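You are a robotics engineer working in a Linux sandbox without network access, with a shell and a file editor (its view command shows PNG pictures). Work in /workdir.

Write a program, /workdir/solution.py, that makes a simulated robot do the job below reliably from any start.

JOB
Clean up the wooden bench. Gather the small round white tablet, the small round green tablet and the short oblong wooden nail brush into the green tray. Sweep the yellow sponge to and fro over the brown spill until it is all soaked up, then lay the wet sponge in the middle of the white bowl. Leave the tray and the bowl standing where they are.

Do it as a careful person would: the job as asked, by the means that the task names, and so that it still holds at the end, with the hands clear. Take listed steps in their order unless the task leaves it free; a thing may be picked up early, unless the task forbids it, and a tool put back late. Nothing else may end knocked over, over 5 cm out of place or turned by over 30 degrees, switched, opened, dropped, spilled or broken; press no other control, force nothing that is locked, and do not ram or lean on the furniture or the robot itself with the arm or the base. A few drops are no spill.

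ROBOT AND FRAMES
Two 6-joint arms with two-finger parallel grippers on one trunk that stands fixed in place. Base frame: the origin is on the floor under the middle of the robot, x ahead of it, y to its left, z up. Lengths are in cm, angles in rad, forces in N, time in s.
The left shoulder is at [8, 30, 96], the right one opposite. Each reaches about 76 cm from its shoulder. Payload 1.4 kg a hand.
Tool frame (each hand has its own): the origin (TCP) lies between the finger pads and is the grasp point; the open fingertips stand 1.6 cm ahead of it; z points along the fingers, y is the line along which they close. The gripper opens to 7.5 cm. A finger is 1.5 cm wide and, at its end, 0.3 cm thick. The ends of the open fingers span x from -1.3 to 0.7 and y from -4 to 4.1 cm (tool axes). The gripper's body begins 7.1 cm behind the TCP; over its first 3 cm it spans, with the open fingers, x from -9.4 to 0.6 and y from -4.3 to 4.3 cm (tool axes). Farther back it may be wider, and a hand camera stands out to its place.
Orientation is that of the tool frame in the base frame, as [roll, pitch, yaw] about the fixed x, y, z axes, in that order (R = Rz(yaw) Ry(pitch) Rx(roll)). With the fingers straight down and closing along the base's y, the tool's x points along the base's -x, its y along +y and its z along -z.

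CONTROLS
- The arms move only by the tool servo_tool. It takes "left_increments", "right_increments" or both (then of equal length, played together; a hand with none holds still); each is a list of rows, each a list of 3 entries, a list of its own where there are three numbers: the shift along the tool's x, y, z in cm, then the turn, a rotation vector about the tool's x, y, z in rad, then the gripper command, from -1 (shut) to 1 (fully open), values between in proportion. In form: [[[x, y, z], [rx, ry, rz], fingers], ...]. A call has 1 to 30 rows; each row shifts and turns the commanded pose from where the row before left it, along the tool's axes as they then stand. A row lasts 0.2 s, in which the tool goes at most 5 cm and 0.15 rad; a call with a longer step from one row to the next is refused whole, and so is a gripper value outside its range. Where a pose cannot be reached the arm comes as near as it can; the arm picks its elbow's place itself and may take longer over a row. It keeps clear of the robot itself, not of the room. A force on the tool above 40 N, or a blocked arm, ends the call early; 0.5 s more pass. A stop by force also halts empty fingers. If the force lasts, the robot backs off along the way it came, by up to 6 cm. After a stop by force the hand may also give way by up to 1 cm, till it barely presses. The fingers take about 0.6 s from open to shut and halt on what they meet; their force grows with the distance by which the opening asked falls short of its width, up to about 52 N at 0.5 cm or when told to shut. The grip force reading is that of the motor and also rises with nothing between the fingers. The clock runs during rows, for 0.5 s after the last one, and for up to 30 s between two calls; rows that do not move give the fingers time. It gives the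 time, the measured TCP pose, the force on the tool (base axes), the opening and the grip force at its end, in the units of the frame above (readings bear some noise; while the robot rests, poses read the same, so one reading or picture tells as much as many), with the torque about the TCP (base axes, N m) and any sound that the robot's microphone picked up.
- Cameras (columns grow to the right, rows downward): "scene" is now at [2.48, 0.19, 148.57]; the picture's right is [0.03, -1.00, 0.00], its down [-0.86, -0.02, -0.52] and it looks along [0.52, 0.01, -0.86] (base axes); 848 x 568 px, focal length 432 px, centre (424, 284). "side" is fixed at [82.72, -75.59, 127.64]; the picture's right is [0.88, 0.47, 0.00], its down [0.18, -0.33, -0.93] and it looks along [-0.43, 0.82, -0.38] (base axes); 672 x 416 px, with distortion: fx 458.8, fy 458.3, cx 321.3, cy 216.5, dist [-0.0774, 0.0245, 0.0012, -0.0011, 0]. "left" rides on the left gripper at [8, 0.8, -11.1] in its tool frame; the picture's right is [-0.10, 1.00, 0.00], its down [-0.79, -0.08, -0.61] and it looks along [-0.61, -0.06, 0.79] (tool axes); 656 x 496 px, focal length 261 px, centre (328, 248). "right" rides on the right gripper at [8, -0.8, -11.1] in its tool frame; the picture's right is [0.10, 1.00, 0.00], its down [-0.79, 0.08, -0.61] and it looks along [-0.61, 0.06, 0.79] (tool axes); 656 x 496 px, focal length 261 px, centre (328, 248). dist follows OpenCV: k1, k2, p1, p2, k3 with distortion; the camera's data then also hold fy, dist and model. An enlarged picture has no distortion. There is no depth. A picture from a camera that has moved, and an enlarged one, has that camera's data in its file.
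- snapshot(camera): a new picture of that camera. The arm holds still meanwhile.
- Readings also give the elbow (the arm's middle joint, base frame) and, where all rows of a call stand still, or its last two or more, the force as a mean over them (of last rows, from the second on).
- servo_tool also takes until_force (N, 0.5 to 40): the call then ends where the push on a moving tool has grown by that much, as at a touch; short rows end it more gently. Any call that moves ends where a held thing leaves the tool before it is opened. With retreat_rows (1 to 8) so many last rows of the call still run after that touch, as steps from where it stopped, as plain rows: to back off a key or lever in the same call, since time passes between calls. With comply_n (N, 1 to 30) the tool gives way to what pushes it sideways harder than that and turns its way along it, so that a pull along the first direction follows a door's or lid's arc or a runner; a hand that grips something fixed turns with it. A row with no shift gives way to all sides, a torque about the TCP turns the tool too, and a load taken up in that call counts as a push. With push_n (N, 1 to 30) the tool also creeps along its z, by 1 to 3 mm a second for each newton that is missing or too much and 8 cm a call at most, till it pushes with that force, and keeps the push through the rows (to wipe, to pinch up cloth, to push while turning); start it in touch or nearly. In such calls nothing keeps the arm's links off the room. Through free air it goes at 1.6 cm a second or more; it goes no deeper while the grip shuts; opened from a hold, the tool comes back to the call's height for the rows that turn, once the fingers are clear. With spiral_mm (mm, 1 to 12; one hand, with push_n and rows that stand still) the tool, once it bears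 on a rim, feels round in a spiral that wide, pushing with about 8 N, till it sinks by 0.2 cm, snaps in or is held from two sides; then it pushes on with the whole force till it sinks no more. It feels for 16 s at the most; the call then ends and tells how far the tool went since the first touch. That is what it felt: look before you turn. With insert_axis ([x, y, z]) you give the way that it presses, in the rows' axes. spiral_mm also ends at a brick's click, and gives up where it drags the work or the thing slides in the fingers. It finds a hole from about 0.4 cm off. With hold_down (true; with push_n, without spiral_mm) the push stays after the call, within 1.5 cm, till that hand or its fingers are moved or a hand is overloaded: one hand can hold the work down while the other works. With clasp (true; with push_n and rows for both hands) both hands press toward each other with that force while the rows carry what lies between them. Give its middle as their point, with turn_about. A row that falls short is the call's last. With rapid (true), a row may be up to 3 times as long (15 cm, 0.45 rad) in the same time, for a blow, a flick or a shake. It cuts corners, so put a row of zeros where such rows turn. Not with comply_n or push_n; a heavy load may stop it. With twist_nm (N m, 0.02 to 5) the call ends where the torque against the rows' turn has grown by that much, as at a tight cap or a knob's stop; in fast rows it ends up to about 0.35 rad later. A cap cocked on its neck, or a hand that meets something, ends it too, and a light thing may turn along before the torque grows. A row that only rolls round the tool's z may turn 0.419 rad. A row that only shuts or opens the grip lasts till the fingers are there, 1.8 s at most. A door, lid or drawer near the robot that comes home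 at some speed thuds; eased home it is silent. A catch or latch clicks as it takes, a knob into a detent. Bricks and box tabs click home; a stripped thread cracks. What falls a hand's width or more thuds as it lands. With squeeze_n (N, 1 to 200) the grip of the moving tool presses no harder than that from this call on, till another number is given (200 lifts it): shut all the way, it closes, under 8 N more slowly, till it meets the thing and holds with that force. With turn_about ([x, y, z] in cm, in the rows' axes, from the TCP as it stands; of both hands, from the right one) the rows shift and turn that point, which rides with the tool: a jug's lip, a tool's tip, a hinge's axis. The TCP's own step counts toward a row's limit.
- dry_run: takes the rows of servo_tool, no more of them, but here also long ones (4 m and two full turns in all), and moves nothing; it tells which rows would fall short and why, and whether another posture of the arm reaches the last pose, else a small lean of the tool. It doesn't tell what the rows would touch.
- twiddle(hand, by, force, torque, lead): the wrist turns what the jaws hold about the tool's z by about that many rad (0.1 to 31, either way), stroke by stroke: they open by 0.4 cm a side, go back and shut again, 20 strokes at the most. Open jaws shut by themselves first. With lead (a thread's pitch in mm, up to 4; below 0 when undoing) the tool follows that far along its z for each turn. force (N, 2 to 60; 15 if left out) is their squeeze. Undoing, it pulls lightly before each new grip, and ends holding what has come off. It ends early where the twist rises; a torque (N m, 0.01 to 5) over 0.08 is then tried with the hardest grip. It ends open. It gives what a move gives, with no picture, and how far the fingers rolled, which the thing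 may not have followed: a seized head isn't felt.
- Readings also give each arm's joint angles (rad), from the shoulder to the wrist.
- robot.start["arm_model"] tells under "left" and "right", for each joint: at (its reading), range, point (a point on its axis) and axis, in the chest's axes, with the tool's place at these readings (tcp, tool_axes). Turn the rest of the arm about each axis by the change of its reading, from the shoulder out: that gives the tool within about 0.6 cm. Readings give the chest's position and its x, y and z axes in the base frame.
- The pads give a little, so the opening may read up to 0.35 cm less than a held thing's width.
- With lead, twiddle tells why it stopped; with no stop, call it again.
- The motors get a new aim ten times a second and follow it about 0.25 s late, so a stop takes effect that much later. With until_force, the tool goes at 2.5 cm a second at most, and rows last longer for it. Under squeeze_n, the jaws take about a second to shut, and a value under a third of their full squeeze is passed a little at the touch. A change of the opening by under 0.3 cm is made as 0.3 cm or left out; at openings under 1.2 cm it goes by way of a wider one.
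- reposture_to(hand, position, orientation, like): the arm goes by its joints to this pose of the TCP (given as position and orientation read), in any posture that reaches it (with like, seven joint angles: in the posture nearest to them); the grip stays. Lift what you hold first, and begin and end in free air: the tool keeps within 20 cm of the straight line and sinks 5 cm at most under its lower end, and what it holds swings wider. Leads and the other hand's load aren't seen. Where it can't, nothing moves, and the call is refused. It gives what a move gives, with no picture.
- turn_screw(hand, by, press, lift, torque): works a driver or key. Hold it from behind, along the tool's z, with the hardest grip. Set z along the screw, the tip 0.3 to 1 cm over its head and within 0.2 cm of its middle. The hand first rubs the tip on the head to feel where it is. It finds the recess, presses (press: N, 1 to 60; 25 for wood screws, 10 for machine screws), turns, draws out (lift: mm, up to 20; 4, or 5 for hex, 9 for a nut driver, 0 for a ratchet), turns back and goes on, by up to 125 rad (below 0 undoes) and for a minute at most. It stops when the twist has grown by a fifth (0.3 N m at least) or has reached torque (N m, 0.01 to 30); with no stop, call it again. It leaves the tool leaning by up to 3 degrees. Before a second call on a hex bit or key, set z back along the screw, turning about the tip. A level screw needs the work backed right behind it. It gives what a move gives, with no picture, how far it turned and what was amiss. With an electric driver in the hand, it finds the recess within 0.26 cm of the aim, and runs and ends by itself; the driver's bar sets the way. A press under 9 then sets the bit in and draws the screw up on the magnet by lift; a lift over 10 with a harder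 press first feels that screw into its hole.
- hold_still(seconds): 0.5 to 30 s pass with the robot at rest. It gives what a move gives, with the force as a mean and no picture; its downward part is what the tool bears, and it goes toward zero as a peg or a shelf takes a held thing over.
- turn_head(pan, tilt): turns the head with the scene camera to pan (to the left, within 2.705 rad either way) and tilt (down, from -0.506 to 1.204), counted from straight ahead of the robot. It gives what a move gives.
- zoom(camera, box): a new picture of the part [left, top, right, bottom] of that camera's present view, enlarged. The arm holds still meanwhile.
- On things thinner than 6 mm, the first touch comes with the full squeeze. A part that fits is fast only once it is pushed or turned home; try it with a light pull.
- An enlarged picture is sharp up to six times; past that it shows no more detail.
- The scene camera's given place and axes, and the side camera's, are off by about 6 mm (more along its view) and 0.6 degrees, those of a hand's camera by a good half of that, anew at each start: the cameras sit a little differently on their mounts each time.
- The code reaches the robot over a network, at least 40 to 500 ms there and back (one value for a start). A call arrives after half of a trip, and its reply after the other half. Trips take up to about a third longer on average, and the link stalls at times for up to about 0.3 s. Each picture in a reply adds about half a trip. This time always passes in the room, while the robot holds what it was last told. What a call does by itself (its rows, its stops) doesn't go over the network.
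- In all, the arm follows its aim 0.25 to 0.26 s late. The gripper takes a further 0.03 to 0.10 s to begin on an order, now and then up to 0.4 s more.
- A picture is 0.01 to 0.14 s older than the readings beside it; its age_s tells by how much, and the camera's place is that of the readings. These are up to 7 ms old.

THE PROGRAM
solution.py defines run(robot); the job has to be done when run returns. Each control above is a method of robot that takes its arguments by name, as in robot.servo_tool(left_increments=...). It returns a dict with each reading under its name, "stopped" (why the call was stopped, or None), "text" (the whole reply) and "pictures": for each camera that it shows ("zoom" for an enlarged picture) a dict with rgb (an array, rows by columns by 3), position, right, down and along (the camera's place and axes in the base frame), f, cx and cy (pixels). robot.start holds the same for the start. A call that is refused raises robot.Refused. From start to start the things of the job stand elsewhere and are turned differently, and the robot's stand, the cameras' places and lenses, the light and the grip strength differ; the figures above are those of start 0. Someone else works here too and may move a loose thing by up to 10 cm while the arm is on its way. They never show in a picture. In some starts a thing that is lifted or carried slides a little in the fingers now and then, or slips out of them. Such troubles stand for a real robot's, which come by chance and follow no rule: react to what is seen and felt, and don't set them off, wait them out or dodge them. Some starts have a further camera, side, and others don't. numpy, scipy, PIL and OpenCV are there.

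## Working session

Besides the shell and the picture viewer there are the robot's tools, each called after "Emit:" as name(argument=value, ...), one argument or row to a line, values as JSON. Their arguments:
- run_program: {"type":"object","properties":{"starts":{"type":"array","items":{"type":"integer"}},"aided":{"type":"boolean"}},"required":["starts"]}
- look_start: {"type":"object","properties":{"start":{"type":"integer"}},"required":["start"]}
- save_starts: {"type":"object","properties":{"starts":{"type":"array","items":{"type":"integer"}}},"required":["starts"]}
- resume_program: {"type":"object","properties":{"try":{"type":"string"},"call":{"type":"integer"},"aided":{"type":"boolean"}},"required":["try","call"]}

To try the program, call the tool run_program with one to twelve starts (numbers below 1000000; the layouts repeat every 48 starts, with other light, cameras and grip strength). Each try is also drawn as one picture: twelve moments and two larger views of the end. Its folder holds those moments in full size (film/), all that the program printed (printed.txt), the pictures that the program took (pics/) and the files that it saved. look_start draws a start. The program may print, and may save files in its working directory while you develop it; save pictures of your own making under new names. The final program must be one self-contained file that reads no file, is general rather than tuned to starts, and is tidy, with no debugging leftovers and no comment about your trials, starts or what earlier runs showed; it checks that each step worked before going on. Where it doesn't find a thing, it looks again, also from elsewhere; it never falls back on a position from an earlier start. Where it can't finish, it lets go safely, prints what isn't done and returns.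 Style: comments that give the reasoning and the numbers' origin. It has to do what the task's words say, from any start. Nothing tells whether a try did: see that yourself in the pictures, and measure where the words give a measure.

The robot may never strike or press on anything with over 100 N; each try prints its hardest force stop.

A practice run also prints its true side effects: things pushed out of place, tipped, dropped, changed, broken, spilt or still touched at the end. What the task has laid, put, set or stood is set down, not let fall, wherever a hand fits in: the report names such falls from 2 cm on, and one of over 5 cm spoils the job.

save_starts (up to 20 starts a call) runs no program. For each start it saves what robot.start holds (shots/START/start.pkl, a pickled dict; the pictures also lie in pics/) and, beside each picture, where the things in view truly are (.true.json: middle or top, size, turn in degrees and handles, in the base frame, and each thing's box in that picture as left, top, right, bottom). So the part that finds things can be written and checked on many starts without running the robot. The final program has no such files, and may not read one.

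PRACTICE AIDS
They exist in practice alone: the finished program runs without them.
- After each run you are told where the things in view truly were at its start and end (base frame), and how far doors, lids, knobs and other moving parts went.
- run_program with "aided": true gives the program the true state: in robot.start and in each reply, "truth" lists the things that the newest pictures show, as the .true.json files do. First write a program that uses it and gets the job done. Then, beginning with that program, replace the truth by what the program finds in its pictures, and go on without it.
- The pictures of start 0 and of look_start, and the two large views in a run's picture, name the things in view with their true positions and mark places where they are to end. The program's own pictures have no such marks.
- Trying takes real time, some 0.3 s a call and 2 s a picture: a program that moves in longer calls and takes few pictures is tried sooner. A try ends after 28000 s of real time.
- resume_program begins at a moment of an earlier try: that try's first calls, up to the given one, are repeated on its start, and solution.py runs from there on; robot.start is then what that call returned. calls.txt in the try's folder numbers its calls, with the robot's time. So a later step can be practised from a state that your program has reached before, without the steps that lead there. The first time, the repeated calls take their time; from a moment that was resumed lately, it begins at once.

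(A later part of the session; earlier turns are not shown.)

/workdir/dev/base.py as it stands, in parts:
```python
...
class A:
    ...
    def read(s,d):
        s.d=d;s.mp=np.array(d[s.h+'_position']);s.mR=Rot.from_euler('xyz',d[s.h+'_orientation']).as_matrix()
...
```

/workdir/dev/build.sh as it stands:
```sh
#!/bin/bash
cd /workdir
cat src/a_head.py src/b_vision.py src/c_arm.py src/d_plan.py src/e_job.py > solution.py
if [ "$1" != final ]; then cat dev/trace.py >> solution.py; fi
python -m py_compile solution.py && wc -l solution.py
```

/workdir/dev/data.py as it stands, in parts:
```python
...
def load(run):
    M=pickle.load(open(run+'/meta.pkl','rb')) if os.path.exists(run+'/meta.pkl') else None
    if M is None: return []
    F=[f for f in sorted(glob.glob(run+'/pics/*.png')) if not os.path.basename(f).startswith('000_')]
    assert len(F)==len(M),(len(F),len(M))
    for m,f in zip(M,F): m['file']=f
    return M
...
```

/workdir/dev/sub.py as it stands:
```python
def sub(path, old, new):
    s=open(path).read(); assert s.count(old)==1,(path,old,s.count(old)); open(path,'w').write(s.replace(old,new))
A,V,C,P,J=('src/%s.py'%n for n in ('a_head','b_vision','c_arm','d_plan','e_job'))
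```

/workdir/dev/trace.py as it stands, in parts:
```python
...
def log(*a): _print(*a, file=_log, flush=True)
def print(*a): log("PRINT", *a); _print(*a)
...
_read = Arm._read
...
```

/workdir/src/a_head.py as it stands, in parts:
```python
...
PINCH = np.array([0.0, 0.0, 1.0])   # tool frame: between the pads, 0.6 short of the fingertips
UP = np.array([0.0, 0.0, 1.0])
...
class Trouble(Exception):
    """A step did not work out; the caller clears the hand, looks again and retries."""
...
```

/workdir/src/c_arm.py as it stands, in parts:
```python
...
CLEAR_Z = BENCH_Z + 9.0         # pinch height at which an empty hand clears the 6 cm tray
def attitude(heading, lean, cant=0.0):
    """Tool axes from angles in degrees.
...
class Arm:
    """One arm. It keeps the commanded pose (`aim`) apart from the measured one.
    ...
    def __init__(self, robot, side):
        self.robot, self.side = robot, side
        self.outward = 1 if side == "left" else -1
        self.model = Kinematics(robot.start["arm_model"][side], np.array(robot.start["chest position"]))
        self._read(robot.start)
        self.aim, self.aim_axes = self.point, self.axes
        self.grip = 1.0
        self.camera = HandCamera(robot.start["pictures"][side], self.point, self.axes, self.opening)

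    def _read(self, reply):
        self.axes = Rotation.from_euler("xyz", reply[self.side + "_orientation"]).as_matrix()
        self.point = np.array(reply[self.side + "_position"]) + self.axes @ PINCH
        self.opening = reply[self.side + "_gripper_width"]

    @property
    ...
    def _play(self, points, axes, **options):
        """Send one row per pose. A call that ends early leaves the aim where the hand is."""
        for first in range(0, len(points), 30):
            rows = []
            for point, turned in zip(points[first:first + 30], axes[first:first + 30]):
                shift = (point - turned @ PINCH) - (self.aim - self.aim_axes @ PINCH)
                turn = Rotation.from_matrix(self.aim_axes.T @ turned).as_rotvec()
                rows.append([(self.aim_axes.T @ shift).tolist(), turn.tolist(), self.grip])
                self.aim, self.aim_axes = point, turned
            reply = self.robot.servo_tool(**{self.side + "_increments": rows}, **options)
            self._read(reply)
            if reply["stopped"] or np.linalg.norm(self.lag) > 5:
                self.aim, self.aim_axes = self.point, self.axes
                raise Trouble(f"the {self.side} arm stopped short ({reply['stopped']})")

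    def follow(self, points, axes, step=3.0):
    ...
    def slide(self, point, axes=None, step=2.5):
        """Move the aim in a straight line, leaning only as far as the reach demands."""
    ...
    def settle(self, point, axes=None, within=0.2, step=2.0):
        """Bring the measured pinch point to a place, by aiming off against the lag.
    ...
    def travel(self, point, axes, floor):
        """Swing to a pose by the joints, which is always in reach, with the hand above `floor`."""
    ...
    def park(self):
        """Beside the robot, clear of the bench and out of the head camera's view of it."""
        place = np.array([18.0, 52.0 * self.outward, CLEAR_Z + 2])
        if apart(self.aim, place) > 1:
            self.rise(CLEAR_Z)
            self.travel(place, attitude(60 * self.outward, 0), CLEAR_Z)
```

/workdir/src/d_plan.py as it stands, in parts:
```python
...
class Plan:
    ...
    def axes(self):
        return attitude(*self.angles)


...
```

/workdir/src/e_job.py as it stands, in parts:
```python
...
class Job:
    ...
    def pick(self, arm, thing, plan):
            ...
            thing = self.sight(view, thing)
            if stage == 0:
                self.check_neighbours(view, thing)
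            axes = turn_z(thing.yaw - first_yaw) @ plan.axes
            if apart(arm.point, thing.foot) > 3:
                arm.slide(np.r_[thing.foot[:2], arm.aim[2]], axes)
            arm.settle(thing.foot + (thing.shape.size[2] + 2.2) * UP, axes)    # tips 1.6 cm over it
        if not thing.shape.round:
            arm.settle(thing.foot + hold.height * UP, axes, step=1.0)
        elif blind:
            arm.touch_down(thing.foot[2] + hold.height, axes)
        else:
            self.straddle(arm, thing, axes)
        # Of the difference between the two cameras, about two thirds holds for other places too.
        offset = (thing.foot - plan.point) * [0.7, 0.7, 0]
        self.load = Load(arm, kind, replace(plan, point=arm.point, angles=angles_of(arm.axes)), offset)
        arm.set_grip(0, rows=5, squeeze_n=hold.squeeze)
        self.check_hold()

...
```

```bash
cd /workdir && cat > dev/o3.py <<'E'
import re,glob,sys,numpy as np
def vec(s,k=0): return np.array([float(x) for x in re.findall(r'\[([^\]]*)\]',s)[k].split()])
def at(s): return vec(s[s.index(' at '):])
def lag(s): return vec(s[s.index(' lag '):])
kind=sys.argv[1]
for r in sorted(sum([glob.glob(p) for p in sys.argv[2:]],[])):
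    L=open(r+'/log.txt').read().split('\n')
    for i in [i for i,l in enumerate(L) if l.startswith('pick ') and kind in l]:
        j=next((j for j in range(i+1,len(L)) if L[j].startswith('    set_grip 0 ') or L[j].startswith('PRINT')),None)
        if j is None or L[j].startswith('PRINT'): continue
        f=[vec(l)[2] for l in L[i:j] if l.startswith('  find') and '-> '+kind in l]
        print(r[5:].ljust(14),'fit %.1f'%f[-1],'before %.2f lag %.2f | after %.2f lag %.2f'%(at(L[j-1])[2]-f[-1],lag(L[j-1])[2],at(L[j])[2]-f[-1],lag(L[j])[2]),'w',L[j].split(' w ')[1][:4])
E
python dev/o3.py spong 'runs/00[789]*' 'runs/01*'; echo; python dev/o3.py nail 'runs/00[789]*' 'runs/01*'
```

```text
007_start13    fit 86.6 before 1.83 lag -0.64 | after 2.58 lag 0.10 w 3.27
007_start13    fit 87.3 before 1.51 lag -0.29 | after 1.57 lag -0.23 w 4.03
007_start13    fit 87.2 before 1.45 lag -0.35 | after 1.35 lag -0.45 w 4.26
007_start13    fit 87.3 before 1.47 lag -0.33 | after 1.57 lag -0.23 w 4.07
007_start13    fit 87.2 before 1.62 lag -0.62 | after 1.67 lag -0.56 w 3.99
007_start13    fit 86.8 before 1.82 lag 0.85 | after 1.74 lag 0.77 w 4.03
007_start2     fit 86.4 before 1.90 lag 0.10 | after 2.11 lag 0.31 w 3.28
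007_start2     fit 87.0 before 1.71 lag 0.17 | after 2.11 lag 0.56 w 2.18
007_start2     fit 87.1 before 1.66 lag 0.07 | after 2.07 lag 0.47 w 2.31
007_start2     fit 87.2 before 1.74 lag 0.41 | after 1.67 lag 0.33 w 2.76
007_start2     fit 87.1 before 1.78 lag 0.45 | after 1.70 lag 0.36 w 2.74
007_start3     fit 86.8 before 1.42 lag -0.80 | after 1.75 lag -0.47 w 3.78
007_start4     fit 86.8 before 1.98 lag 0.18 | after 2.24 lag 0.44 w 2.99
007_start5     fit 87.1 before 1.58 lag -0.75 | after 2.44 lag 0.10 w 2.91
007_start6     fit 87.2 before 1.51 lag -0.97 | after 1.99 lag -0.49 w 3.48
007_start8     fit 86.9 before 1.68 lag -0.12 | after 1.77 lag -0.03 w 3.65
007_start9     fit 85.7 before 1.50 lag 0.43 | after 1.61 lag 0.54 w 3.74
008_start13    fit 86.7 before 1.41 lag -0.85 | after 1.83 lag -0.43 w 3.76
008_start15    fit 86.8 before 1.43 lag -0.90 | after 1.83 lag -0.50 w 3.66
008_start2     fit 86.4 before 1.60 lag 0.27 | after 1.64 lag 0.31 w 3.48
009_start10    fit 87.6 before 2.13 lag -0.79 | after 3.00 lag 0.08 w 1.84
009_start10    fit 87.6 before 1.63 lag -0.68 | after 2.26 lag -0.04 w 2.96
009_start11    fit 86.7 before 1.40 lag -0.39 | after 1.70 lag -0.10 w 3.80
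009_start12    fit 86.8 before 1.65 lag -0.15 | after 1.51 lag -0.29 w 3.92
009_start14    fit 86.4 before 1.99 lag 0.19 | after 2.13 lag 0.33 w 3.24
009_start16    fit 86.8 before 1.64 lag 0.29 | after 1.63 lag 0.28 w 3.74
009_start17    fit 87.2 before 1.55 lag -0.88 | after 2.01 lag -0.42 w 3.52
009_start18    fit 87.2 before 1.60 lag -0.83 | after 2.50 lag 0.07 w 2.99
009_start19    fit 86.1 before 1.76 lag 0.65 | after 1.68 lag 0.57 w 3.66
010_start48    fit 86.9 before 1.70 lag -0.09 | after 1.65 lag -0.14 w 3.75
010_start50    fit 86.3 before 1.61 lag 0.58 | after 1.54 lag 0.51 w 3.88
010_start51    fit 86.8 before 1.78 lag -0.02 | after 2.02 lag 0.22 w 3.33
010_start52    fit 86.8 before 1.81 lag 0.01 | after 1.69 lag -0.11 w 3.94
010_start53    fit 87.2 before 1.50 lag -0.42 | after 1.74 lag -0.18 w 3.77
010_start54    fit 87.3 before 1.46 lag -0.98 | after 2.04 lag -0.40 w 3.50
010_start55    fit 86.9 before 1.46 lag -0.34 | after 1.76 lag -0.04 w 3.60
010_start56    fit 86.9 before 1.68 lag -0.12 | after 1.92 lag 0.11 w 3.47
010_start57    fit 85.5 before 2.12 lag 0.32 | after 2.03 lag 0.22 w 3.55
010_start58    fit 87.7 before 1.63 lag -0.76 | after 2.28 lag -0.11 w 3.08
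010_start61    fit 86.7 before 1.52 lag -0.77 | after 2.38 lag 0.08 w 2.99
010_start65    fit 87.1 before 1.68 lag -0.68 | after 2.35 lag -0.01 w 3.07

007_start13    fit 86.4 before 1.66 lag -0.65 | after 2.26 lag -0.05 w 3.53
007_start2     fit 87.1 before 1.62 lag -0.28 | after 1.63 lag -0.27 w 3.56
007_start3     fit 86.3 before 1.61 lag -0.28 | after 1.89 lag -0.00 w 3.55
007_start4     fit 86.2 before 1.88 lag 0.59 | after 1.79 lag 0.50 w 3.56
007_start4     fit 86.5 before 1.78 lag 0.55 | after 1.75 lag 0.52 w 3.56
007_start5     fit 86.5 before 1.89 lag -0.64 | after 2.39 lag -0.14 w 3.53
007_start6     fit 86.1 before 1.74 lag -0.77 | after 2.17 lag -0.34 w 3.54
007_start8     fit 86.2 before 1.60 lag -0.29 | after 1.61 lag -0.28 w 3.54
007_start9     fit 86.2 before 2.29 lag -0.25 | after 2.44 lag -0.10 w 3.55
008_start13    fit 86.5 before 1.61 lag -0.92 | after 2.10 lag -0.43 w 3.53
008_start15    fit 86.2 before 2.11 lag -0.27 | after 2.51 lag 0.13 w 3.55
008_start2     fit 87.1 before 1.85 lag 0.44 | after 1.38 lag -0.03 w 3.56
009_start10    fit 86.4 before 1.99 lag 0.09 | after 1.92 lag 0.02 w 3.58
009_start10    fit 86.7 before 2.05 lag 0.54 | after 1.67 lag 0.16 w 3.56
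009_start11    fit 85.7 before 2.13 lag 0.23 | after 1.96 lag 0.06 w 3.53
009_start12    fit 86.2 before 1.76 lag 0.26 | after 1.71 lag 0.21 w 3.56
009_start14    fit 86.0 before 1.66 lag 0.48 | after 1.36 lag 0.18 w 3.54
009_start16    fit 86.0 before 1.81 lag -0.09 | after 1.81 lag -0.09 w 3.59
009_start17    fit 86.1 before 2.03 lag 0.14 | after 2.06 lag 0.17 w 3.57
009_start18    fit 85.9 before 1.56 lag 0.31 | after 1.37 lag 0.12 w 3.54
009_start19    fit 86.9 before 1.71 lag 0.22 | after 1.18 lag -0.30 w 3.56
010_start48    fit 85.8 before 1.58 lag -0.32 | after 1.47 lag -0.43 w 3.54
010_start50    fit 87.1 before 1.69 lag 0.25 | after 1.01 lag -0.44 w 3.57
010_start51    fit 86.2 before 1.91 lag 0.02 | after 1.88 lag -0.01 w 3.54
010_start52    fit 86.4 before 1.57 lag 0.40 | after 1.39 lag 0.22 w 3.57
010_start53    fit 86.2 before 0.77 lag -0.61 | after 1.01 lag -0.37 w 3.55
010_start54    fit 86.1 before 1.72 lag -0.38 | after 1.50 lag -0.60 w 3.56
010_start55    fit 85.5 before 1.62 lag -0.90 | after 1.90 lag -0.62 w 3.57
010_start56    fit 86.3 before 1.53 lag -0.37 | after 1.43 lag -0.47 w 3.54
010_start57    fit 86.3 before 2.26 lag 0.35 | after 1.56 lag -0.34 w 3.55
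010_start57    fit 86.3 before 0.86 lag -0.58 | after 0.84 lag -0.60 w 3.53
010_start58    fit 86.8 before 2.51 lag -0.92 | after 2.65 lag -0.78 w 3.56
010_start61    fit 86.3 before 1.59 lag -0.83 | after 1.83 lag -0.59 w 3.56
010_start65    fit 85.9 before 1.69 lag 0.29 | after 1.39 lag -0.01 w 3.56
```

```bash
cd /workdir && grep -A12 'pick .* nail' runs/010_start53/log.txt; grep -A12 'pick .* nail' runs/010_start57/log.txt;  grep -A12 'pick .* nail' runs/010_start58/log.txt
```

```text
pick left nail [47.8   4.53 86.  ] yaw 171 m 0.77 plan[47.8   4.53 87.9 ] [350.77  12.5    0.  ] cost 0.19
    set_grip 6.00 -> None at [18.32 52.28 96.81] lag [ 0.32  0.28 -0.19] ang [60. -0.  1.] w 4.30 t 95
    travel [47.8   4.53 95.  ] axes[-9. 12.  0.] 95.00 -> None at [47.86  4.55 95.45] lag [0.06 0.02 0.45] ang [-9. 14. -1.] w 6.00 t 102
  find nail brush hand -> nail [48.75  3.71 86.25] yaw 170 m 0.81
    settle [48.75  3.71 91.85] axes[-10.  12.   0.] -> None at [48.74  3.62 91.47] lag [ 0.05 -0.   -0.38] ang [-10.  14.  -1.] w 6.00 t 106
  find nail brush hand -> nail [48.64  3.57 86.21] yaw 169 m 0.78
    settle [48.64  3.57 91.81] axes[-11.  12.   0.] -> None at [48.64  3.66 91.9 ] lag [0.02 0.09 0.09] ang [-10.  14.  -1.] w 6.00 t 108
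    settle [48.64  3.57 88.11] axes[-11.  12.   0.] -> None at [48.45  3.73 86.98] lag [-0.24  0.06 -0.61] ang [-11.  12.   0.] w 6.00 t 115
    set_grip 0 -> None at [48.49  3.76 87.22] lag [-0.2   0.1  -0.37] ang [-11.  12.   0.] w 3.55 t 118
carry plan[50.97 28.68 88.44] [-15.    10.     0.21] cost 0.11
    rise 96.40 -> None at [48.73  3.63 97.1 ] lag [ 0.04 -0.03 -0.1 ] ang [-10.  19.  -2.] w 3.55 t 120
    travel [50.97 28.68 96.9 ] axes[-15.  10.   0.] 94.50 -> None at [50.94 28.68 96.7 ] lag [-0.03 -0.   -0.2 ] ang [-15.   9.   0.] w 3.55 t 122
  find tray head -> tray[50.44 29.26 86.  ] yaw 51 m 0.70
pick left nail [48.92  4.63 86.  ] yaw 149 m 0.77 plan[48.92  4.63 87.9 ] [329.44  12.5    0.  ] cost 0.21
    set_grip 6.00 -> None at [18.1  52.21 96.9 ] lag [ 0.1   0.21 -0.1 ] ang [60.  0.  0.] w 4.27 t 87
    travel [48.92  4.63 95.  ] axes[-31.  12.  -0.] 95.00 -> None at [49.06  4.65 95.31] lag [0.14 0.02 0.31] ang [-30.  17.  -0.] w 5.98 t 94
  find nail brush hand -> nail [49.57  3.87 86.33] yaw 154 m 0.82
    settle [49.57  3.87 91.93] axes[-26.  12.   0.] -> None at [49.63  3.82 92.  ] lag [0.09 0.16 0.42] ang [-27.  15.  -1.] w 5.98 t 96
  find nail brush hand -> nail [49.38  3.77 86.3 ] yaw 154 m 0.84
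    settle [49.38  3.77 91.9 ] axes[-26.  12.  -0.] -> None at [49.39  3.73 92.13] lag [-0.01  0.18 -0.48] ang [-26.  15.  -0.] w 5.98 t 98
    settle [49.38  3.77 88.2 ] axes[-26.  12.  -0.] -> None at [49.43  3.75 88.56] lag [0.04 0.07 0.35] ang [-26.  13.  -0.] w 5.98 t 100
    set_grip 0 -> None at [49.34  3.75 87.86] lag [-0.05  0.07 -0.34] ang [-26.  12.   0.] w 3.55 t 103
carry plan[54.97 26.06 88.47] [ 0.   15.   -0.21] cost 0.20
PRINT Starting over, as the left arm stopped short (stopped in row 5 (left hand): the held thing left the tool; the commanded pose is now the measured one).
let_go
    set_grip 7.50 -> None at [49.31  4.02 95.41] lag [-0.03  0.06 -0.64] ang [-25.  18.  -1.] w 7.49 t 108
--
pick left nail [49.09  4.63 86.  ] yaw 155 m 0.76 plan[49.09  4.63 87.9 ] [334.69  15.     0.  ] cost 0.61
    set_grip 6.00 -> None at [18.04 51.97 96.88] lag [ 0.04 -0.03 -0.12] ang [60. -1.  0.] w 7.49 t 112
    travel [49.09  4.63 95.  ] axes[-25.  15.   0.] 95.00 -> None at [49.19  4.66 95.16] lag [0.09 0.03 0.16] ang [-25.  17.  -0.] w 6.00 t 119
  find nail brush hand -> nail [49.72  3.91 86.39] yaw 162 m 0.84
    settle [49.72  3.91 91.99] axes[-18.  15.   0.] -> None at [49.69  3.96 92.32] lag [0.02 0.07 0.33] ang [-18.  16.  -0.] w 6.00 t 121
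  find nail brush hand -> nail [49.62  3.79 86.26] yaw 162 m 0.84
    settle [49.62  3.79 91.86] axes[-18.  15.   0.] -> None at [49.72  3.88 92.19] lag [0.11 0.13 0.32] ang [-18.  16.  -0.] w 6.00 t 122
    settle [49.62  3.79 88.16] axes[-18.  15.   0.] -> None at [49.46  3.87 87.12] lag [-0.08  0.07 -0.58] ang [-18.  14.  -0.] w 6.00 t 128
    set_grip 0 -> None at [49.52  3.91 87.1 ] lag [-0.02  0.11 -0.6 ] ang [-18.  14.  -0.] w 3.53 t 131
carry plan[55.01 26.06 88.38] [ 0.   15.   -0.09] cost 0.15
    rise 96.40 -> None at [49.58  3.92 96.9 ] lag [ 0.04  0.11 -0.87] ang [-17.  21.  -1.] w 3.53 t 134
    travel [55.01 26.06 96.9 ] axes[ 0. 15. -0.] 94.50 -> None at [55.11 26.03 96.94] lag [ 0.1  -0.04  0.03] ang [ 0. 17. -0.] w 3.53 t 136
  find tray head -> tray[54.74 27.29 86.  ] yaw 86 m 0.49
pick left nail [45.05  5.95 86.  ] yaw 77 m 0.86 plan[45.05  5.95 87.9 ] [257.41   0.     0.  ] cost 0.13
    set_grip 6.00 -> None at [18.91 52.64 96.21] lag [ 0.91  0.64 -0.79] ang [60.  1. -0.] w 4.24 t 153
    travel [45.05  5.95 95.  ] axes[-103.   -0.    0.] 95.00 -> None at [46.04  6.36 94.32] lag [ 0.99  0.41 -0.68] ang [-102.    1.    5.] w 5.96 t 160
  find nail brush hand -> nail [45.61  4.62 86.81] yaw 74 m 0.76
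    settle [45.61  4.62 92.41] axes[-106.   -0.    0.] -> None at [45.69  4.53 92.19] lag [ 1.34  0.32 -1.88] ang [-106.    0.    3.] w 5.96 t 164
  find nail brush hand -> nail [45.43  4.52 86.85] yaw 73 m 0.70
    settle [45.43  4.52 92.45] axes[-107.   -0.    0.] -> None at [45.21  4.62 92.55] lag [ 1.13  0.56 -1.4 ] ang [-106.    0.    3.] w 5.96 t 171
    settle [45.43  4.52 88.75] axes[-107.   -0.    0.] -> None at [45.43  4.36 89.36] lag [ 1.23  0.61 -0.92] ang [-107.   -1.    1.] w 5.96 t 178
    set_grip 0 -> None at [45.35  4.34 89.5 ] lag [ 1.14  0.59 -0.78] ang [-107.   -1.    1.] w 3.56 t 181
carry plan[51.47 35.31 88.34] [-45.     0.     1.01] cost 0.08
    rise 96.40 -> None at [45.32  4.25 96.24] lag [ 1.12  0.5  -1.78] ang [-107.    2.    7.] w 3.56 t 184
    travel [51.47 35.31 96.9 ] axes[-45.  -0.   1.] 94.50 -> None at [53.69 35.81 96.75] lag [ 2.22  0.5  -0.15] ang [-46.   7.  10.] w 3.56 t 187
  find tray head -> tray[51.15 36.31 86.  ] yaw 72 m 0.50
```

```bash
cd /workdir && sed -n 1,140p runs/010_start58/log.txt | cut -c1-190
```

```text
    rise 95.00 -> None at [30.68 30.26 95.37] lag [-0.13  0.02 -0.43] ang [ 0. -0.  0.] w 7.52 t 2
    travel [18. 52. 97.] axes[60. -0.  0.] 95.00 -> None at [17.9  52.07 96.86] lag [-0.1   0.06 -0.14] ang [60.  0.  0.] w 7.52 t 5
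    rise 95.00 -> None at [ 30.62 -30.1   95.32] lag [-0.21 -0.09 -0.48] ang [ 0. -0. -0.] w 7.52 t 6
    travel [ 18. -52.  97.] axes[-60.  -0.   0.] 95.00 -> None at [ 17.87 -52.11  96.57] lag [-0.13 -0.11 -0.43] ang [-60.  -1.  -0.] w 7.52 t 9
survey -> None 
   tray[51.2  36.31 86.  ] yaw 71 m 0.83
   bowl[ 50.36 -34.3   86.  ] yaw 0 m 0.70
   white[43.1 -0.9 86. ] yaw -0 m 0.78
   green[58.87  4.61 86.  ] yaw 0 m 0.90
   nail [40.83  8.85 86.  ] yaw 86 m 0.83
   spong[ 57.11 -20.37  86.  ] yaw 11 m 0.87
   spill (1541, array([ 49.4, -14.2,  86. ]), array([57.2, -4.4, 86. ]))
gather white tablet ['green tablet', 'nail brush']
pick left white[43.1 -0.9 86. ] yaw -0 m 0.78 plan[43.1 -0.9 86.8] [-40.  10.   0.] cost 0.11
    set_grip 5.40 -> None at [17.9  52.07 96.86] lag [-0.1   0.06 -0.14] ang [60.  0.  0.] w 7.52 t 9
    travel [43.1 -0.9 95. ] axes[-40.  10.   0.] 95.00 -> None at [43.63 -1.48 95.61] lag [ 0.53 -0.58  0.6 ] ang [-40.  15.  -0.] w 5.40 t 18
  find white tablet hand -> white[43.93 -2.36 87.18] yaw -2 m 0.88
    settle [43.93 -2.36 90.58] axes[-40.  10.   0.] -> None at [43.87 -2.33 90.8 ] lag [-0.23  0.65  1.14] ang [-40.  12.   0.] w 5.40 t 25
  find white tablet hand -> white[43.66 -2.3  87.01] yaw -0 m 0.88
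    settle [43.66 -2.3  90.41] axes[-40.  10.   0.] -> None at [43.8  -2.33 90.8 ] lag [0.03 0.3  0.39] ang [-40.  12.   0.] w 5.40 t 27
straddle left white[43.66 -2.3  87.01] yaw -0 m 0.88 axes[-40.  10.   0.]
    touch_down 87.81 axes[-40.  10.   0.] -> True at [44.2  -2.27 90.83] lag [0.43 0.35 0.81] ang [-40.  12.   1.] w 5.40 t 30
  find white tablet hand -> white[43.93 -2.1  87.08] yaw -0 m 0.88
    rise 90.08 axes[-40.  10.   0.] -> None at [44.2  -2.27 90.83] lag [0.43 0.35 0.81] ang [-40.  12.   1.] w 5.40 t 30
    settle [43.93 -2.1  90.08] axes[-40.  10.   0.] -> None at [43.66 -2.23 90.62] lag [-0.81 -0.72  3.08] ang [-40.  12.  -0.] w 5.36 t 36
PRINT Starting over, as the left arm stopped short (None).
let_go
    rise 95.00 -> None at [44.36 -2.04 94.98] lag [ 0.81  0.23 -1.69] ang [-40.  17.  -0.] w 5.40 t 42
    travel [18. 52. 97.] axes[60. -0.  0.] 95.00 -> None at [18.78 52.43 96.25] lag [ 0.78  0.43 -0.75] ang [60.  1. -0.] w 5.40 t 47
survey -> None 
   tray[51.2  36.31 86.  ] yaw 71 m 0.83
   bowl[ 50.36 -34.3   86.  ] yaw 0 m 0.70
   white[43.12 -0.85 86.  ] yaw -0 m 0.82
   green[58.86  4.62 86.  ] yaw 0 m 0.90
   nail [45.07  6.   86.  ] yaw 78 m 0.86
   spong[ 57.11 -20.37  86.  ] yaw 11 m 0.87
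   spill (1541, array([ 49.4, -14.2,  86. ]), array([57.2, -4.4, 86. ]))
gather white tablet ['green tablet', 'nail brush']
pick left white[43.12 -0.85 86.  ] yaw -0 m 0.82 plan[43.12 -0.85 86.8 ] [65.  5.  0.] cost 0.34
    set_grip 5.40 -> None at [18.78 52.43 96.25] lag [ 0.78  0.43 -0.75] ang [60.  1. -0.] w 5.40 t 47
    travel [43.12 -0.85 95.  ] axes[65.  5.  0.] 95.00 -> None at [44.15 -0.27 94.28] lag [ 1.03  0.59 -0.73] ang [65.  5. -6.] w 5.40 t 56
  find white tablet hand -> white[43.07 -2.54 87.24] yaw 3 m 0.87
    settle [43.07 -2.54 90.64] axes[65.  5.  0.] -> None at [43.05 -2.59 91.08] lag [ 0.99  0.55 -1.38] ang [65.  5. -3.] w 5.40 t 63
  find white tablet hand -> white[42.79 -2.7  87.06] yaw 2 m 0.86
    settle [42.79 -2.7  90.46] axes[65.  5.  0.] -> None at [42.8  -2.63 90.69] lag [ 1.4   0.47 -1.86] ang [65.  5. -2.] w 5.40 t 67
straddle left white[42.79 -2.7  87.06] yaw -0 m 0.86 axes[65.  5.  0.]
    touch_down 87.86 axes[65.  5.  0.] -> True at [42.71 -2.6  87.31] lag [1.3  0.49 0.14] ang [65.  6. -2.] w 5.40 t 72
  find white tablet hand -> white[42.56 -2.54 86.58] yaw 4 m 0.88
    set_grip 0 -> None at [43.07 -2.92 87.3 ] lag [1.67 0.17 0.12] ang [66.  5. -2.] w 3.04 t 76
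carry plan[48.98 29.36 87.21] [ 0.    5.   -1.58] cost 0.02
    rise 95.30 -> None at [42.49 -2.6  95.34] lag [ 1.09  0.5  -1.92] ang [66.  4. -7.] w 3.04 t 79
    travel [48.98 29.36 95.8 ] axes[-0.  5. -2.] 94.50 -> None at [51.04 29.93 95.35] lag [ 2.06  0.57 -0.45] ang [ 0.  9. -0.] w 3.04 t 82
  find tray head -> tray[51.11 36.32 86.  ] yaw 72 m 0.48
set_down [48.98 29.36 87.21] axes[-0.  5. -2.]
    settle [48.98 29.36 95.35] axes[-0.  5. -2.] -> None at [48.31 29.25 94.42] lag [ 0.93  0.72 -1.17] ang [ 0.  5. -1.] w 3.04 t 88
    settle [48.98 29.36 89.41] axes[-0.  5. -2.] -> None at [49.   29.35 89.55] lag [ 0.95  0.61 -1.07] ang [ 0.  5. -1.] w 3.04 t 92
    touch_down 87.91 axes[-0.  5. -2.] -> True at [49.05 29.35 87.23] lag [0.99 0.61 0.16] ang [ 0.  6. -1.] w 3.04 t 98
    set_grip 4.30 -> None at [49.01 29.33 87.17] lag [0.96 0.59 0.1 ] ang [ 0.  6. -1.] w 4.32 t 99
    rise 95.00 -> None at [48.93 29.44 95.43] lag [ 0.87  0.7  -0.37] ang [ 0.  6. -1.] w 4.32 t 101
    rise 95.00 -> None at [48.93 29.44 95.43] lag [ 0.87  0.7  -0.37] ang [ 0.  6. -1.] w 4.32 t 101
    travel [18. 52. 97.] axes[60. -0.  0.] 95.00 -> None at [18.76 52.39 96.18] lag [ 0.76  0.39 -0.82] ang [60.  1. -0.] w 4.32 t 104
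survey -> None 
   tray[51.2  36.32 86.  ] yaw 71 m 0.83
   bowl[ 50.36 -34.3   86.  ] yaw 0 m 0.70
   white[49.28 29.17 86.4 ] yaw -0 m 0.92
   green[58.86  4.62 86.  ] yaw 0 m 0.90
   nail [45.06  5.97 86.  ] yaw 77 m 0.86
   spong[ 57.12 -20.38  86.  ] yaw 11 m 0.87
   spill (1541, array([ 49.4, -14.2,  86. ]), array([57.2, -4.4, 86. ]))
gather green tablet ['nail brush']
pick left green[58.86  4.62 86.  ] yaw 0 m 0.90 plan[58.86  4.62 86.8 ] [-35.   32.5   0. ] cost 1.18
    set_grip 5.40 -> None at [18.76 52.39 96.18] lag [ 0.76  0.39 -0.82] ang [60.  1. -0.] w 4.32 t 104
    travel [58.86  4.62 95.  ] axes[-35.  32.   0.] 95.00 -> None at [59.98  5.44 94.79] lag [ 1.11  0.83 -0.22] ang [-35.  35.   2.] w 5.44 t 113
  find green tablet hand -> green[61.03  4.58 87.85] yaw 4 m 0.87
    settle [61.03  4.58 91.25] axes[-35.  32.   0.] -> None at [61.14  4.55 91.46] lag [ 1.18  0.76 -0.49] ang [-36.  35.   2.] w 5.44 t 119
  find green tablet hand -> green[60.49  4.8  87.99] yaw 1 m 0.83
    settle [60.49  4.8  91.39] axes[-35.  32.   0.] -> None at [60.53  4.88 91.2 ] lag [ 1.09  0.51 -1.36] ang [-35.  33.   2.] w 5.44 t 122
straddle left green[60.49  4.8  87.99] yaw 0 m 0.83 axes[-35.  32.   0.]
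    touch_down 88.79 axes[-35.  32.   0.] -> True at [59.94  4.58 88.3 ] lag [0.5  0.21 0.12] ang [-35.  33.   1.] w 5.40 t 126
  find green tablet hand -> green[59.58  4.49 87.42] yaw 1 m 0.83
    set_grip 0 -> None at [60.62  4.7  88.35] lag [1.17 0.32 0.17] ang [-36.  34.   1.] w 3.04 t 130
carry plan[54.33 42.11 87.53] [15.   20.    1.01] cost 0.48
    rise 95.30 -> None at [60.51  5.06 95.96] lag [ 1.07  0.69 -1.12] ang [-36.  38.   3.] w 3.04 t 133
    travel [54.33 42.11 95.8 ] axes[15. 20.  1.] 94.50 -> None at [55.27 42.38 94.71] lag [ 0.94  0.27 -1.1 ] ang [15. 20.  1.] w 3.04 t 136
  find tray head -> tray[51.25 36.4  86.  ] yaw 71 m 0.63
set_down [54.33 42.11 87.53] axes[15. 20.  1.]
    settle [54.33 42.11 94.71] axes[15. 20.  1.] -> None at [54.28 42.1  94.29] lag [ 0.88  0.24 -1.6 ] ang [15. 19.  2.] w 3.04 t 139
    settle [54.33 42.11 89.73] axes[15. 20.  1.] -> None at [54.11 42.13 89.11] lag [ 0.83  0.4  -1.12] ang [15. 20.  1.] w 3.04 t 142
    touch_down 88.23 axes[15. 20.  1.] -> True at [54.25 42.18 88.09] lag [0.97 0.45 0.16] ang [15. 21.  1.] w 3.04 t 146
    set_grip 4.30 -> None at [54.3  42.16 88.1 ] lag [1.02 0.43 0.17] ang [15. 22.  2.] w 4.24 t 148
    rise 95.00 -> None at [54.02 42.11 95.6 ] lag [ 0.74  0.38 -0.2 ] ang [15. 21.  1.] w 4.24 t 150
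    rise 95.00 -> None at [54.02 42.11 95.6 ] lag [ 0.74  0.38 -0.2 ] ang [15. 21.  1.] w 4.24 t 150
    travel [18. 52. 97.] axes[60. -0.  0.] 95.00 -> None at [18.91 52.64 96.21] lag [ 0.91  0.64 -0.79] ang [60.  1. -0.] w 4.24 t 153
survey -> None 
   tray[51.2  36.32 86.  ] yaw 71 m 0.82
   bowl[ 50.36 -34.3   86.  ] yaw 0 m 0.70
   white[49.29 29.17 86.4 ] yaw -0 m 0.92
   green[54.07 41.4  86.4 ] yaw -0 m 0.90
   nail [45.05  5.95 86.  ] yaw 77 m 0.86
   spong[ 57.12 -20.37  86.  ] yaw 11 m 0.87
   spill (1541, array([ 49.4, -14.2,  86. ]), array([57.2, -4.4, 86. ]))
gather nail brush []
pick left nail [45.05  5.95 86.  ] yaw 77 m 0.86 plan[45.05  5.95 87.9 ] [257.41   0.     0.  ] cost 0.13
    set_grip 6.00 -> None at [18.91 52.64 96.21] lag [ 0.91  0.64 -0.79] ang [60.  1. -0.] w 4.24 t 153
    travel [45.05  5.95 95.  ] axes[-103.   -0.    0.] 95.00 -> None at [46.04  6.36 94.32] lag [ 0.99  0.41 -0.68] ang [-102.    1.    5.] w 5.96 t 160
  find nail brush hand -> nail [45.61  4.62 86.81] yaw 74 m 0.76
    settle [45.61  4.62 92.41] axes[-106.   -0.    0.] -> None at [45.69  4.53 92.19] lag [ 1.34  0.32 -1.88] ang [-106.    0.    3.] w 5.96 t 164
  find nail brush hand -> nail [45.43  4.52 86.85] yaw 73 m 0.70
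    settle [45.43  4.52 92.45] axes[-107.   -0.    0.] -> None at [45.21  4.62 92.55] lag [ 1.13  0.56 -1.4 ] ang [-106.    0.    3.] w 5.96 t 171
    settle [45.43  4.52 88.75] axes[-107.   -0.    0.] -> None at [45.43  4.36 89.36] lag [ 1.23  0.61 -0.92] ang [-107.   -1.    1.] w 5.96 t 178
    set_grip 0 -> None at [45.35  4.34 89.5 ] lag [ 1.14  0.59 -0.78] ang [-107.   -1.    1.] w 3.56 t 181
carry plan[51.47 35.31 88.34] [-45.     0.     1.01] cost 0.08
    rise 96.40 -> None at [45.32  4.25 96.24] lag [ 1.12  0.5  -1.78] ang [-107.    2.    7.] w 3.56 t 184
    travel [51.47 35.31 96.9 ] axes[-45.  -0.   1.] 94.50 -> None at [53.69 35.81 96.75] lag [ 2.22  0.5  -0.15] ang [-46.   7.  10.] w 3.56 t 187
  find tray head -> tray[51.15 36.31 86.  ] yaw 72 m 0.50
set_down [51.47 35.31 88.34] axes[-45.  -0.   1.]
    settle [51.47 35.31 96.75] axes[-45.  -0.   1.] -> None at [50.99 35.26 96.73] lag [ 1.73  0.41 -1.14] ang [-45.   5.   7.] w 3.56 t 190
    settle [51.47 35.31 90.54] axes[-45.  -0.   1.] -> None at [51.53 35.58 90.36] lag [ 0.93  0.48 -0.18] ang [-45.   1.   2.] w 3.56 t 191
    touch_down 89.04 axes[-45.  -0.   1.] -> True at [51.66 35.53 89.43] lag [1.06 0.43 0.17] ang [-45.   1.   3.] w 3.56 t 194
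    set_grip 4.90 -> None at [51.65 35.54 89.41] lag [1.05 0.44 0.15] ang [-45.   1.   3.] w 4.84 t 196
    rise 95.00 -> None at [52.29 35.59 95.21] lag [ 1.69  0.48 -1.11] ang [-45.   5.   7.] w 4.84 t 198
    rise 95.00 -> None at [52.29 35.59 95.21] lag [ 1.69  0.48 -1.11] ang [-45.   5.   7.] w 4.84 t 198
    travel [18. 52. 97.] axes[60. -0.  0.] 95.00 -> None at [18.83 52.36 96.31] lag [ 0.83  0.36 -0.69] ang [60.  1.  0.] w 4.84 t 202
survey -> None 
   tray[51.2  36.31 86.  ] yaw 71 m 0.83
   bowl[ 50.36 -34.31  86.  ] yaw 0 m 0.70
   white[49.34 29.24 86.4 ] yaw -0 m 0.92
   green[54.   41.35 86.4 ] yaw 0 m 0.88
   nail [51.05 34.81 86.4 ] yaw 137 m 0.91
   spong[ 57.12 -20.37  86.  ] yaw 11 m 0.87
   spill (1541, array([ 49.4, -14.2,  86. ]), array([57.2, -4.4, 86. ]))
wipe_and_stow
leftovers -> array(6683, 3) 
pick right spong[ 57.12 -20.37  86.  ] yaw 11 m 0.87 plan[ 57.12 -20.37  87.8 ] [11.44 25.    0.  ] cost 0.69
    set_grip 7.50 -> None at [ 17.87 -52.11  96.57] lag [-0.13 -0.11 -0.43] ang [-60.  -1.  -0.] w 7.52 t 202
    travel [ 57.12 -20.37  95.  ] axes[11. 25.  0.] 95.00 -> None at [ 56.98 -20.58  95.47] lag [-0.14 -0.21  0.47] ang [11. 25.  0.] w 7.52 t 209
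  find sponge hand -> spong[ 57.09 -19.9   87.77] yaw 10 m 0.86
    settle [ 57.09 -19.9   93.37] axes[10. 25.  0.] -> None at [ 57.17 -19.95  93.45] lag [ 0.02 -0.15  0.08] ang [10. 25.  0.] w 7.52 t 211
  find sponge hand -> spong[ 56.94 -19.81  87.68] yaw 10 m 0.87
    settle [ 56.94 -19.81  93.28] axes[10. 25.  0.] -> None at [ 56.91 -19.84  93.62] lag [-0.02 -0.22 -0.55] ang [10. 24.  0.] w 7.52 t 214
```

```bash
cd /workdir && ls runs/010_start58; grep -n "" runs/010_start58/calls.txt | sed -n 20,50p | cut -c1-330
```

```text
calls.txt
film
film.png
log.txt
pics
printed.txt
solution.py
20:20 32.8 s servo_tool
21:21 33.9 s servo_tool
22:22 35.1 s servo_tool
23:23 36.2 s servo_tool
24:24 38.1 s servo_tool
25:25 39.6 s servo_tool
26:26 41.2 s servo_tool
27:27 42.3 s servo_tool
28:28 47.4 s servo_tool
29:29 48.6 s turn_head
30:30 48.8 s snapshot
31:31 56.3 s servo_tool
32:32 56.5 s snapshot
33:33 58.3 s servo_tool
34:34 59.4 s servo_tool
35:35 60.5 s servo_tool
36:36 61.6 s servo_tool
37:37 62.8 s servo_tool
38:38 63.0 s snapshot
39:39 64.5 s servo_tool
40:40 65.6 s servo_tool
41:41 66.7 s servo_tool
42:42 69.0 s servo_tool
43:43 70.2 s servo_tool
44:44 71.3 s servo_tool
45:45 72.4 s servo_tool
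46:46 72.6 s snapshot
47:47 76.1 s servo_tool
48:48 78.1 s servo_tool
49:49 79.2 s servo_tool
50:50 82.2 s servo_tool
```

```bash
cd /workdir && cat > solution.py <<'E'
import numpy as np
from scipy.spatial.transform import Rotation as R
def run(robot):
    def show(tag, r):
        print(tag, r["left_position"], r["left_orientation"], "stopped:", r["stopped"])
        print("    ", [l for l in r["text"].split("\n") if not l.startswith(("left_", "right_", "chest", "head", "time"))])
        return r
    r = show("start", robot.start)
    ax = R.from_euler("xyz", r["left_orientation"]).as_matrix()
    def rows(d, n): return [[(ax.T @ np.array(d, float) / n).tolist(), [0, 0, 0], 0.44]] * n
    show("down 3.3", robot.servo_tool(left_increments=rows([0, 0, -3.3], 5)))
    show("still", robot.servo_tool(left_increments=rows([0, 0, 0], 2)))
    show("up 5", robot.servo_tool(left_increments=rows([0, 0, 5], 3)))
    r = show("up 5", robot.servo_tool(left_increments=rows([0, 0, 5], 3)))
    p = (np.array(r["left_position"]) + [-1, 1, 0]).tolist()
    print("ask", p, r["left_orientation"])
    r = show("reposture", robot.reposture_to(hand="left", position=p, orientation=r["left_orientation"], like=r["left_joint angles"]))
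    print(r["time_s"], r["left_joint angles"], r["left_gripper_width"])
    show("still", robot.servo_tool(left_increments=rows([0, 0, 0], 2)))
    show("back 10", robot.servo_tool(left_increments=rows([-10, 0, 0], 4)))
    show("forth 10", robot.servo_tool(left_increments=rows([10, 0, 0], 4)))
E
```

```text
(no output)
```

Emit:
resume_program(
  try="010_start58",
  call=23,
)

```text
start 58: the program ran to its end; ended at 47 s after 8 calls; force stops 0; side effects: none; picture: runs/011_start58/film.png
truly, at the start (base frame, cm): descaling tablet middle [42.9, -0.7, 86.6], turned -121.0 degrees; peg tray top [51.0, 36.7, 86.4], turned -109.0 degrees; toilet tablet middle [58.6, 4.9, 86.6], turned -170.0 degrees; nail brush middle [40.6, 9.1, 87.7], turned 86.0 degrees; cleaning sponge middle [57.0, -20.0, 87.7]; manicure bowl top [50.3, -34.0, 86.4], turned 15.0 degrees; manicure bowl middle [50.3, -34.0, 88.3], turned 15.0 degrees; peg tray middle [51.0, 36.7, 89.0], turned -109.0 degrees; right bench top drawer middle [58.8, -18.0, 73.6], slid to 0.0 (shut 0.0, open 34.3); right bench second drawer middle [58.7, -18.0, 59.3], slid to 0.0 (shut 0.0, open 34.3); bench cupboard right door middle [41.9, 27.1, 45.8], turned to 0.0 degrees (shut 0.0, open 100.0); wax spatula middle [75.0, 23.5, 86.1], turned -94.0 degrees
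truly, at the end (base frame, cm): descaling tablet middle [42.9, -0.7, 86.6], turned -121.0 degrees; toilet tablet middle [58.6, 4.9, 86.6], turned -170.0 degrees; nail brush middle [44.7, 6.4, 87.7], turned 69.0 degrees; cleaning sponge middle [57.0, -20.0, 87.7]; manicure bowl top [50.3, -34.0, 86.4], turned 15.0 degrees; right bench top drawer middle [58.8, -18.0, 73.6], slid to 0.0 (shut 0.0, open 34.3); manicure bowl middle [50.3, -34.0, 88.3], turned 15.0 degrees; powder brush middle [79.0, 7.4, 87.4], turned -85.0 degrees; face cloth middle [78.3, -9.2, 86.3], its own corners [[67.6, 0.5, 86.5], [68.4, -19.2, 86.3], [88.3, -18.5, 86.3], [87.5, 1.2, 86.4]], 100% lying open; blush brush middle [78.9, 15.6, 87.4], turned -85.0 degrees; peg tray middle [51.0, 36.7, 89.0], turned -109.0 degrees; wax spatula middle [75.0, 23.5, 86.1], turned -94.0 degrees; right bench second drawer middle [58.7, -18.0, 59.3], slid to 0.0 (shut 0.0, open 34.3)
truly, parts that move: right bench top drawer slides from 0 (shut) to 343 (open) mm: 0 at the start, 0 to 0 on the way, 0 at the end; right bench second drawer slides from 0 (shut) to 343 (open) mm: 0 at the start, 0 to 0 on the way, 0 at the end; bench cupboard right door turns from 0 (shut) to 100 (open) degrees: 0 at the start, 0 to 0 on the way, 0 at the end
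start [43.5, -2.07, 91.58] [-3.133, 0.208, 2.444] stopped: None
     ["left joints allow a turn about the tool's z of: [2.094, -2.094]"]
down 3.3 [43.28, -2.14, 91.43] [-3.128, 0.241, 2.443] stopped: None
     ["left joints allow a turn about the tool's z of: [2.094, -2.094]"]
still [43.27, -2.14, 91.41] [-3.127, 0.239, 2.443] stopped: None
     ["left joints allow a turn about the tool's z of: [2.094, -2.094]"]
up 5 [44.14, -1.77, 91.78] [-3.133, 0.203, 2.447] stopped: None
     ["left joints allow a turn about the tool's z of: [2.094, -2.094]"]
up 5 [45.73, -3.09, 92.46] [-3.133, 0.281, 2.449] stopped: None
     ['left hand out of reach, approached as far as the arm can: row 2 (row 2: joint 4 at its end (1 is at the shoulder); short by 1.2 cm and 0.0 rad)', "left joints allow a turn about the tool's z of: [2.094, -2.094]"]
ask [44.73, -2.09, 92.46] [-3.133, 0.281, 2.449]
reposture [44.64, -2.22, 91.99] [-3.133, 0.272, 2.45] stopped: None
     []
42.8 [0.693, 0.937, 0.0, 0.686, 1.244, 1.562, 0.0] 5.4
still [44.64, -2.21, 91.96] [-3.135, 0.272, 2.45] stopped: None
     ["left joints allow a turn about the tool's z of: [2.094, -2.094]"]
back 10 [34.72, -1.94, 91.42] [-3.129, 0.267, 2.449] stopped: None
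     ["left joints allow a turn about the tool's z of: [2.269, -1.92]"]
forth 10 [44.55, -2.1, 92.49] [-3.14, 0.286, 2.449] stopped: None
     ["left joints allow a turn about the tool's z of: [2.094, -2.094]"]
```

```bash
cd /workdir && cat > /tmp/e.py <<'E'
import sys; sys.path.insert(0,'dev')
from sub import *
sub(C, '''        self.aim, self.aim_axes = self.point, self.axes
        self.grip = 1.0
''', '''        self.aim, self.aim_axes = self.point, self.axes
        self.astray = False     # whether the robot's own commanded pose may differ from the aim
        self.grip = 1.0
''')
sub(C, '''        self.opening = reply[self.side + "_gripper_width"]
''', '''        self.opening, self.joints = reply[self.side + "_gripper_width"], reply[self.side + "_joint angles"]
''')
sub(C, '''        """Send one row per pose. A call that ends early leaves the aim where the hand is."""
        for first in range(0, len(points), 30):
            rows = []
            for point, turned in zip(points[first:first + 30], axes[first:first + 30]):
                shift = (point - turned @ PINCH) - (self.aim - self.aim_axes @ PINCH)
                turn = Rotation.from_matrix(self.aim_axes.T @ turned).as_rotvec()
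                rows.append([(self.aim_axes.T @ shift).tolist(), turn.tolist(), self.grip])
                self.aim, self.aim_axes = point, turned
            reply = self.robot.servo_tool(**{self.side + "_increments": rows}, **options)
            self._read(reply)
            if reply["stopped"] or np.linalg.norm(self.lag) > 5:
                self.aim, self.aim_axes = self.point, self.axes
                raise Trouble(f"the {self.side} arm stopped short ({reply['stopped']})")
''', '''        """Send one row per pose. A call that ends early or falls short leaves the aim where the hand is."""
        for first in range(0, len(points), 30):
            rows, aim, aim_axes = [], self.aim, self.aim_axes
            for point, turned in zip(points[first:first + 30], axes[first:first + 30]):
                shift = (point - turned @ PINCH) - (aim - aim_axes @ PINCH)
                turn = Rotation.from_matrix(aim_axes.T @ turned).as_rotvec()
                rows.append([(aim_axes.T @ shift).tolist(), turn.tolist(), self.grip])
                aim, aim_axes = point, turned
            reply = self.robot.servo_tool(**{self.side + "_increments": rows}, **options)
            self._read(reply)
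            if reply["stopped"] or "out of reach" in reply["text"]:
                self.aim, self.aim_axes, self.astray = self.point, self.axes, True
                raise Trouble(f"the {self.side} arm stopped short ({reply['stopped'] or 'out of reach'})")
            self.aim, self.aim_axes = aim, aim_axes
            if np.linalg.norm(self.lag) > 5:
                raise Trouble(f"something holds the {self.side} arm back")
''')
sub(C, '''            self.travel(place, attitude(60 * self.outward, 0), CLEAR_Z)
''', '''            self.travel(place, attitude(60 * self.outward, 0), CLEAR_Z)
        if self.astray:     # rows are increments, so only an absolute move brings the two together again
            self.astray = False
            self._read(self.robot.reposture_to(
                hand=self.side, position=(self.aim - self.aim_axes @ PINCH).tolist(),
                orientation=Rotation.from_matrix(self.aim_axes).as_euler("xyz").tolist(), like=self.joints))
''')
sub(J, '''            arm.settle(thing.foot + hold.height * UP, axes, step=1.0)
''', '''            arm.settle(thing.foot + hold.height * UP, axes, step=1.0)
            # While the fingers shut the hand creeps toward its aim, so that must not lie off in height.
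            arm.slide(np.r_[arm.aim[:2], thing.foot[2] + hold.height], axes)
''')
E
python /tmp/e.py && cat >> dev/trace.py <<'E'
_read2 = Arm._read
def _tr2(self, reply):
    for l in reply.get("text", "").split("\n"):
        if "out of reach" in l or "thud" in l or "sound" in l: log("TEXT", l)
    _read2(self, reply)
Arm._read = _tr2
E
dev/build.sh; python - <<'E'
import pickle
s=pickle.load(open('/workdir/shots/0/start.pkl','rb')); print(type(s['left_joint angles']), s['left_joint angles'], list(s.keys()))
E
```

```text
1210 solution.py
<class 'list'> [-0.005, 0.136, 0.0, 2.063, 0.939, 1.576, -0.003] ['stopped', 'text', 'time_s', 'left_position', 'left_orientation', 'left_ft_force', 'left_torque', 'left_gripper_width', 'left_gripper_force', 'left_joint angles', 'left_elbow', 'right_position', 'right_orientation', 'right_ft_force', 'right_torque', 'right_gripper_width', 'right_gripper_force', 'right_joint angles', 'right_elbow', 'chest position', 'chest axes', 'head pan, tilt', 'pictures', 'arm_model']
```

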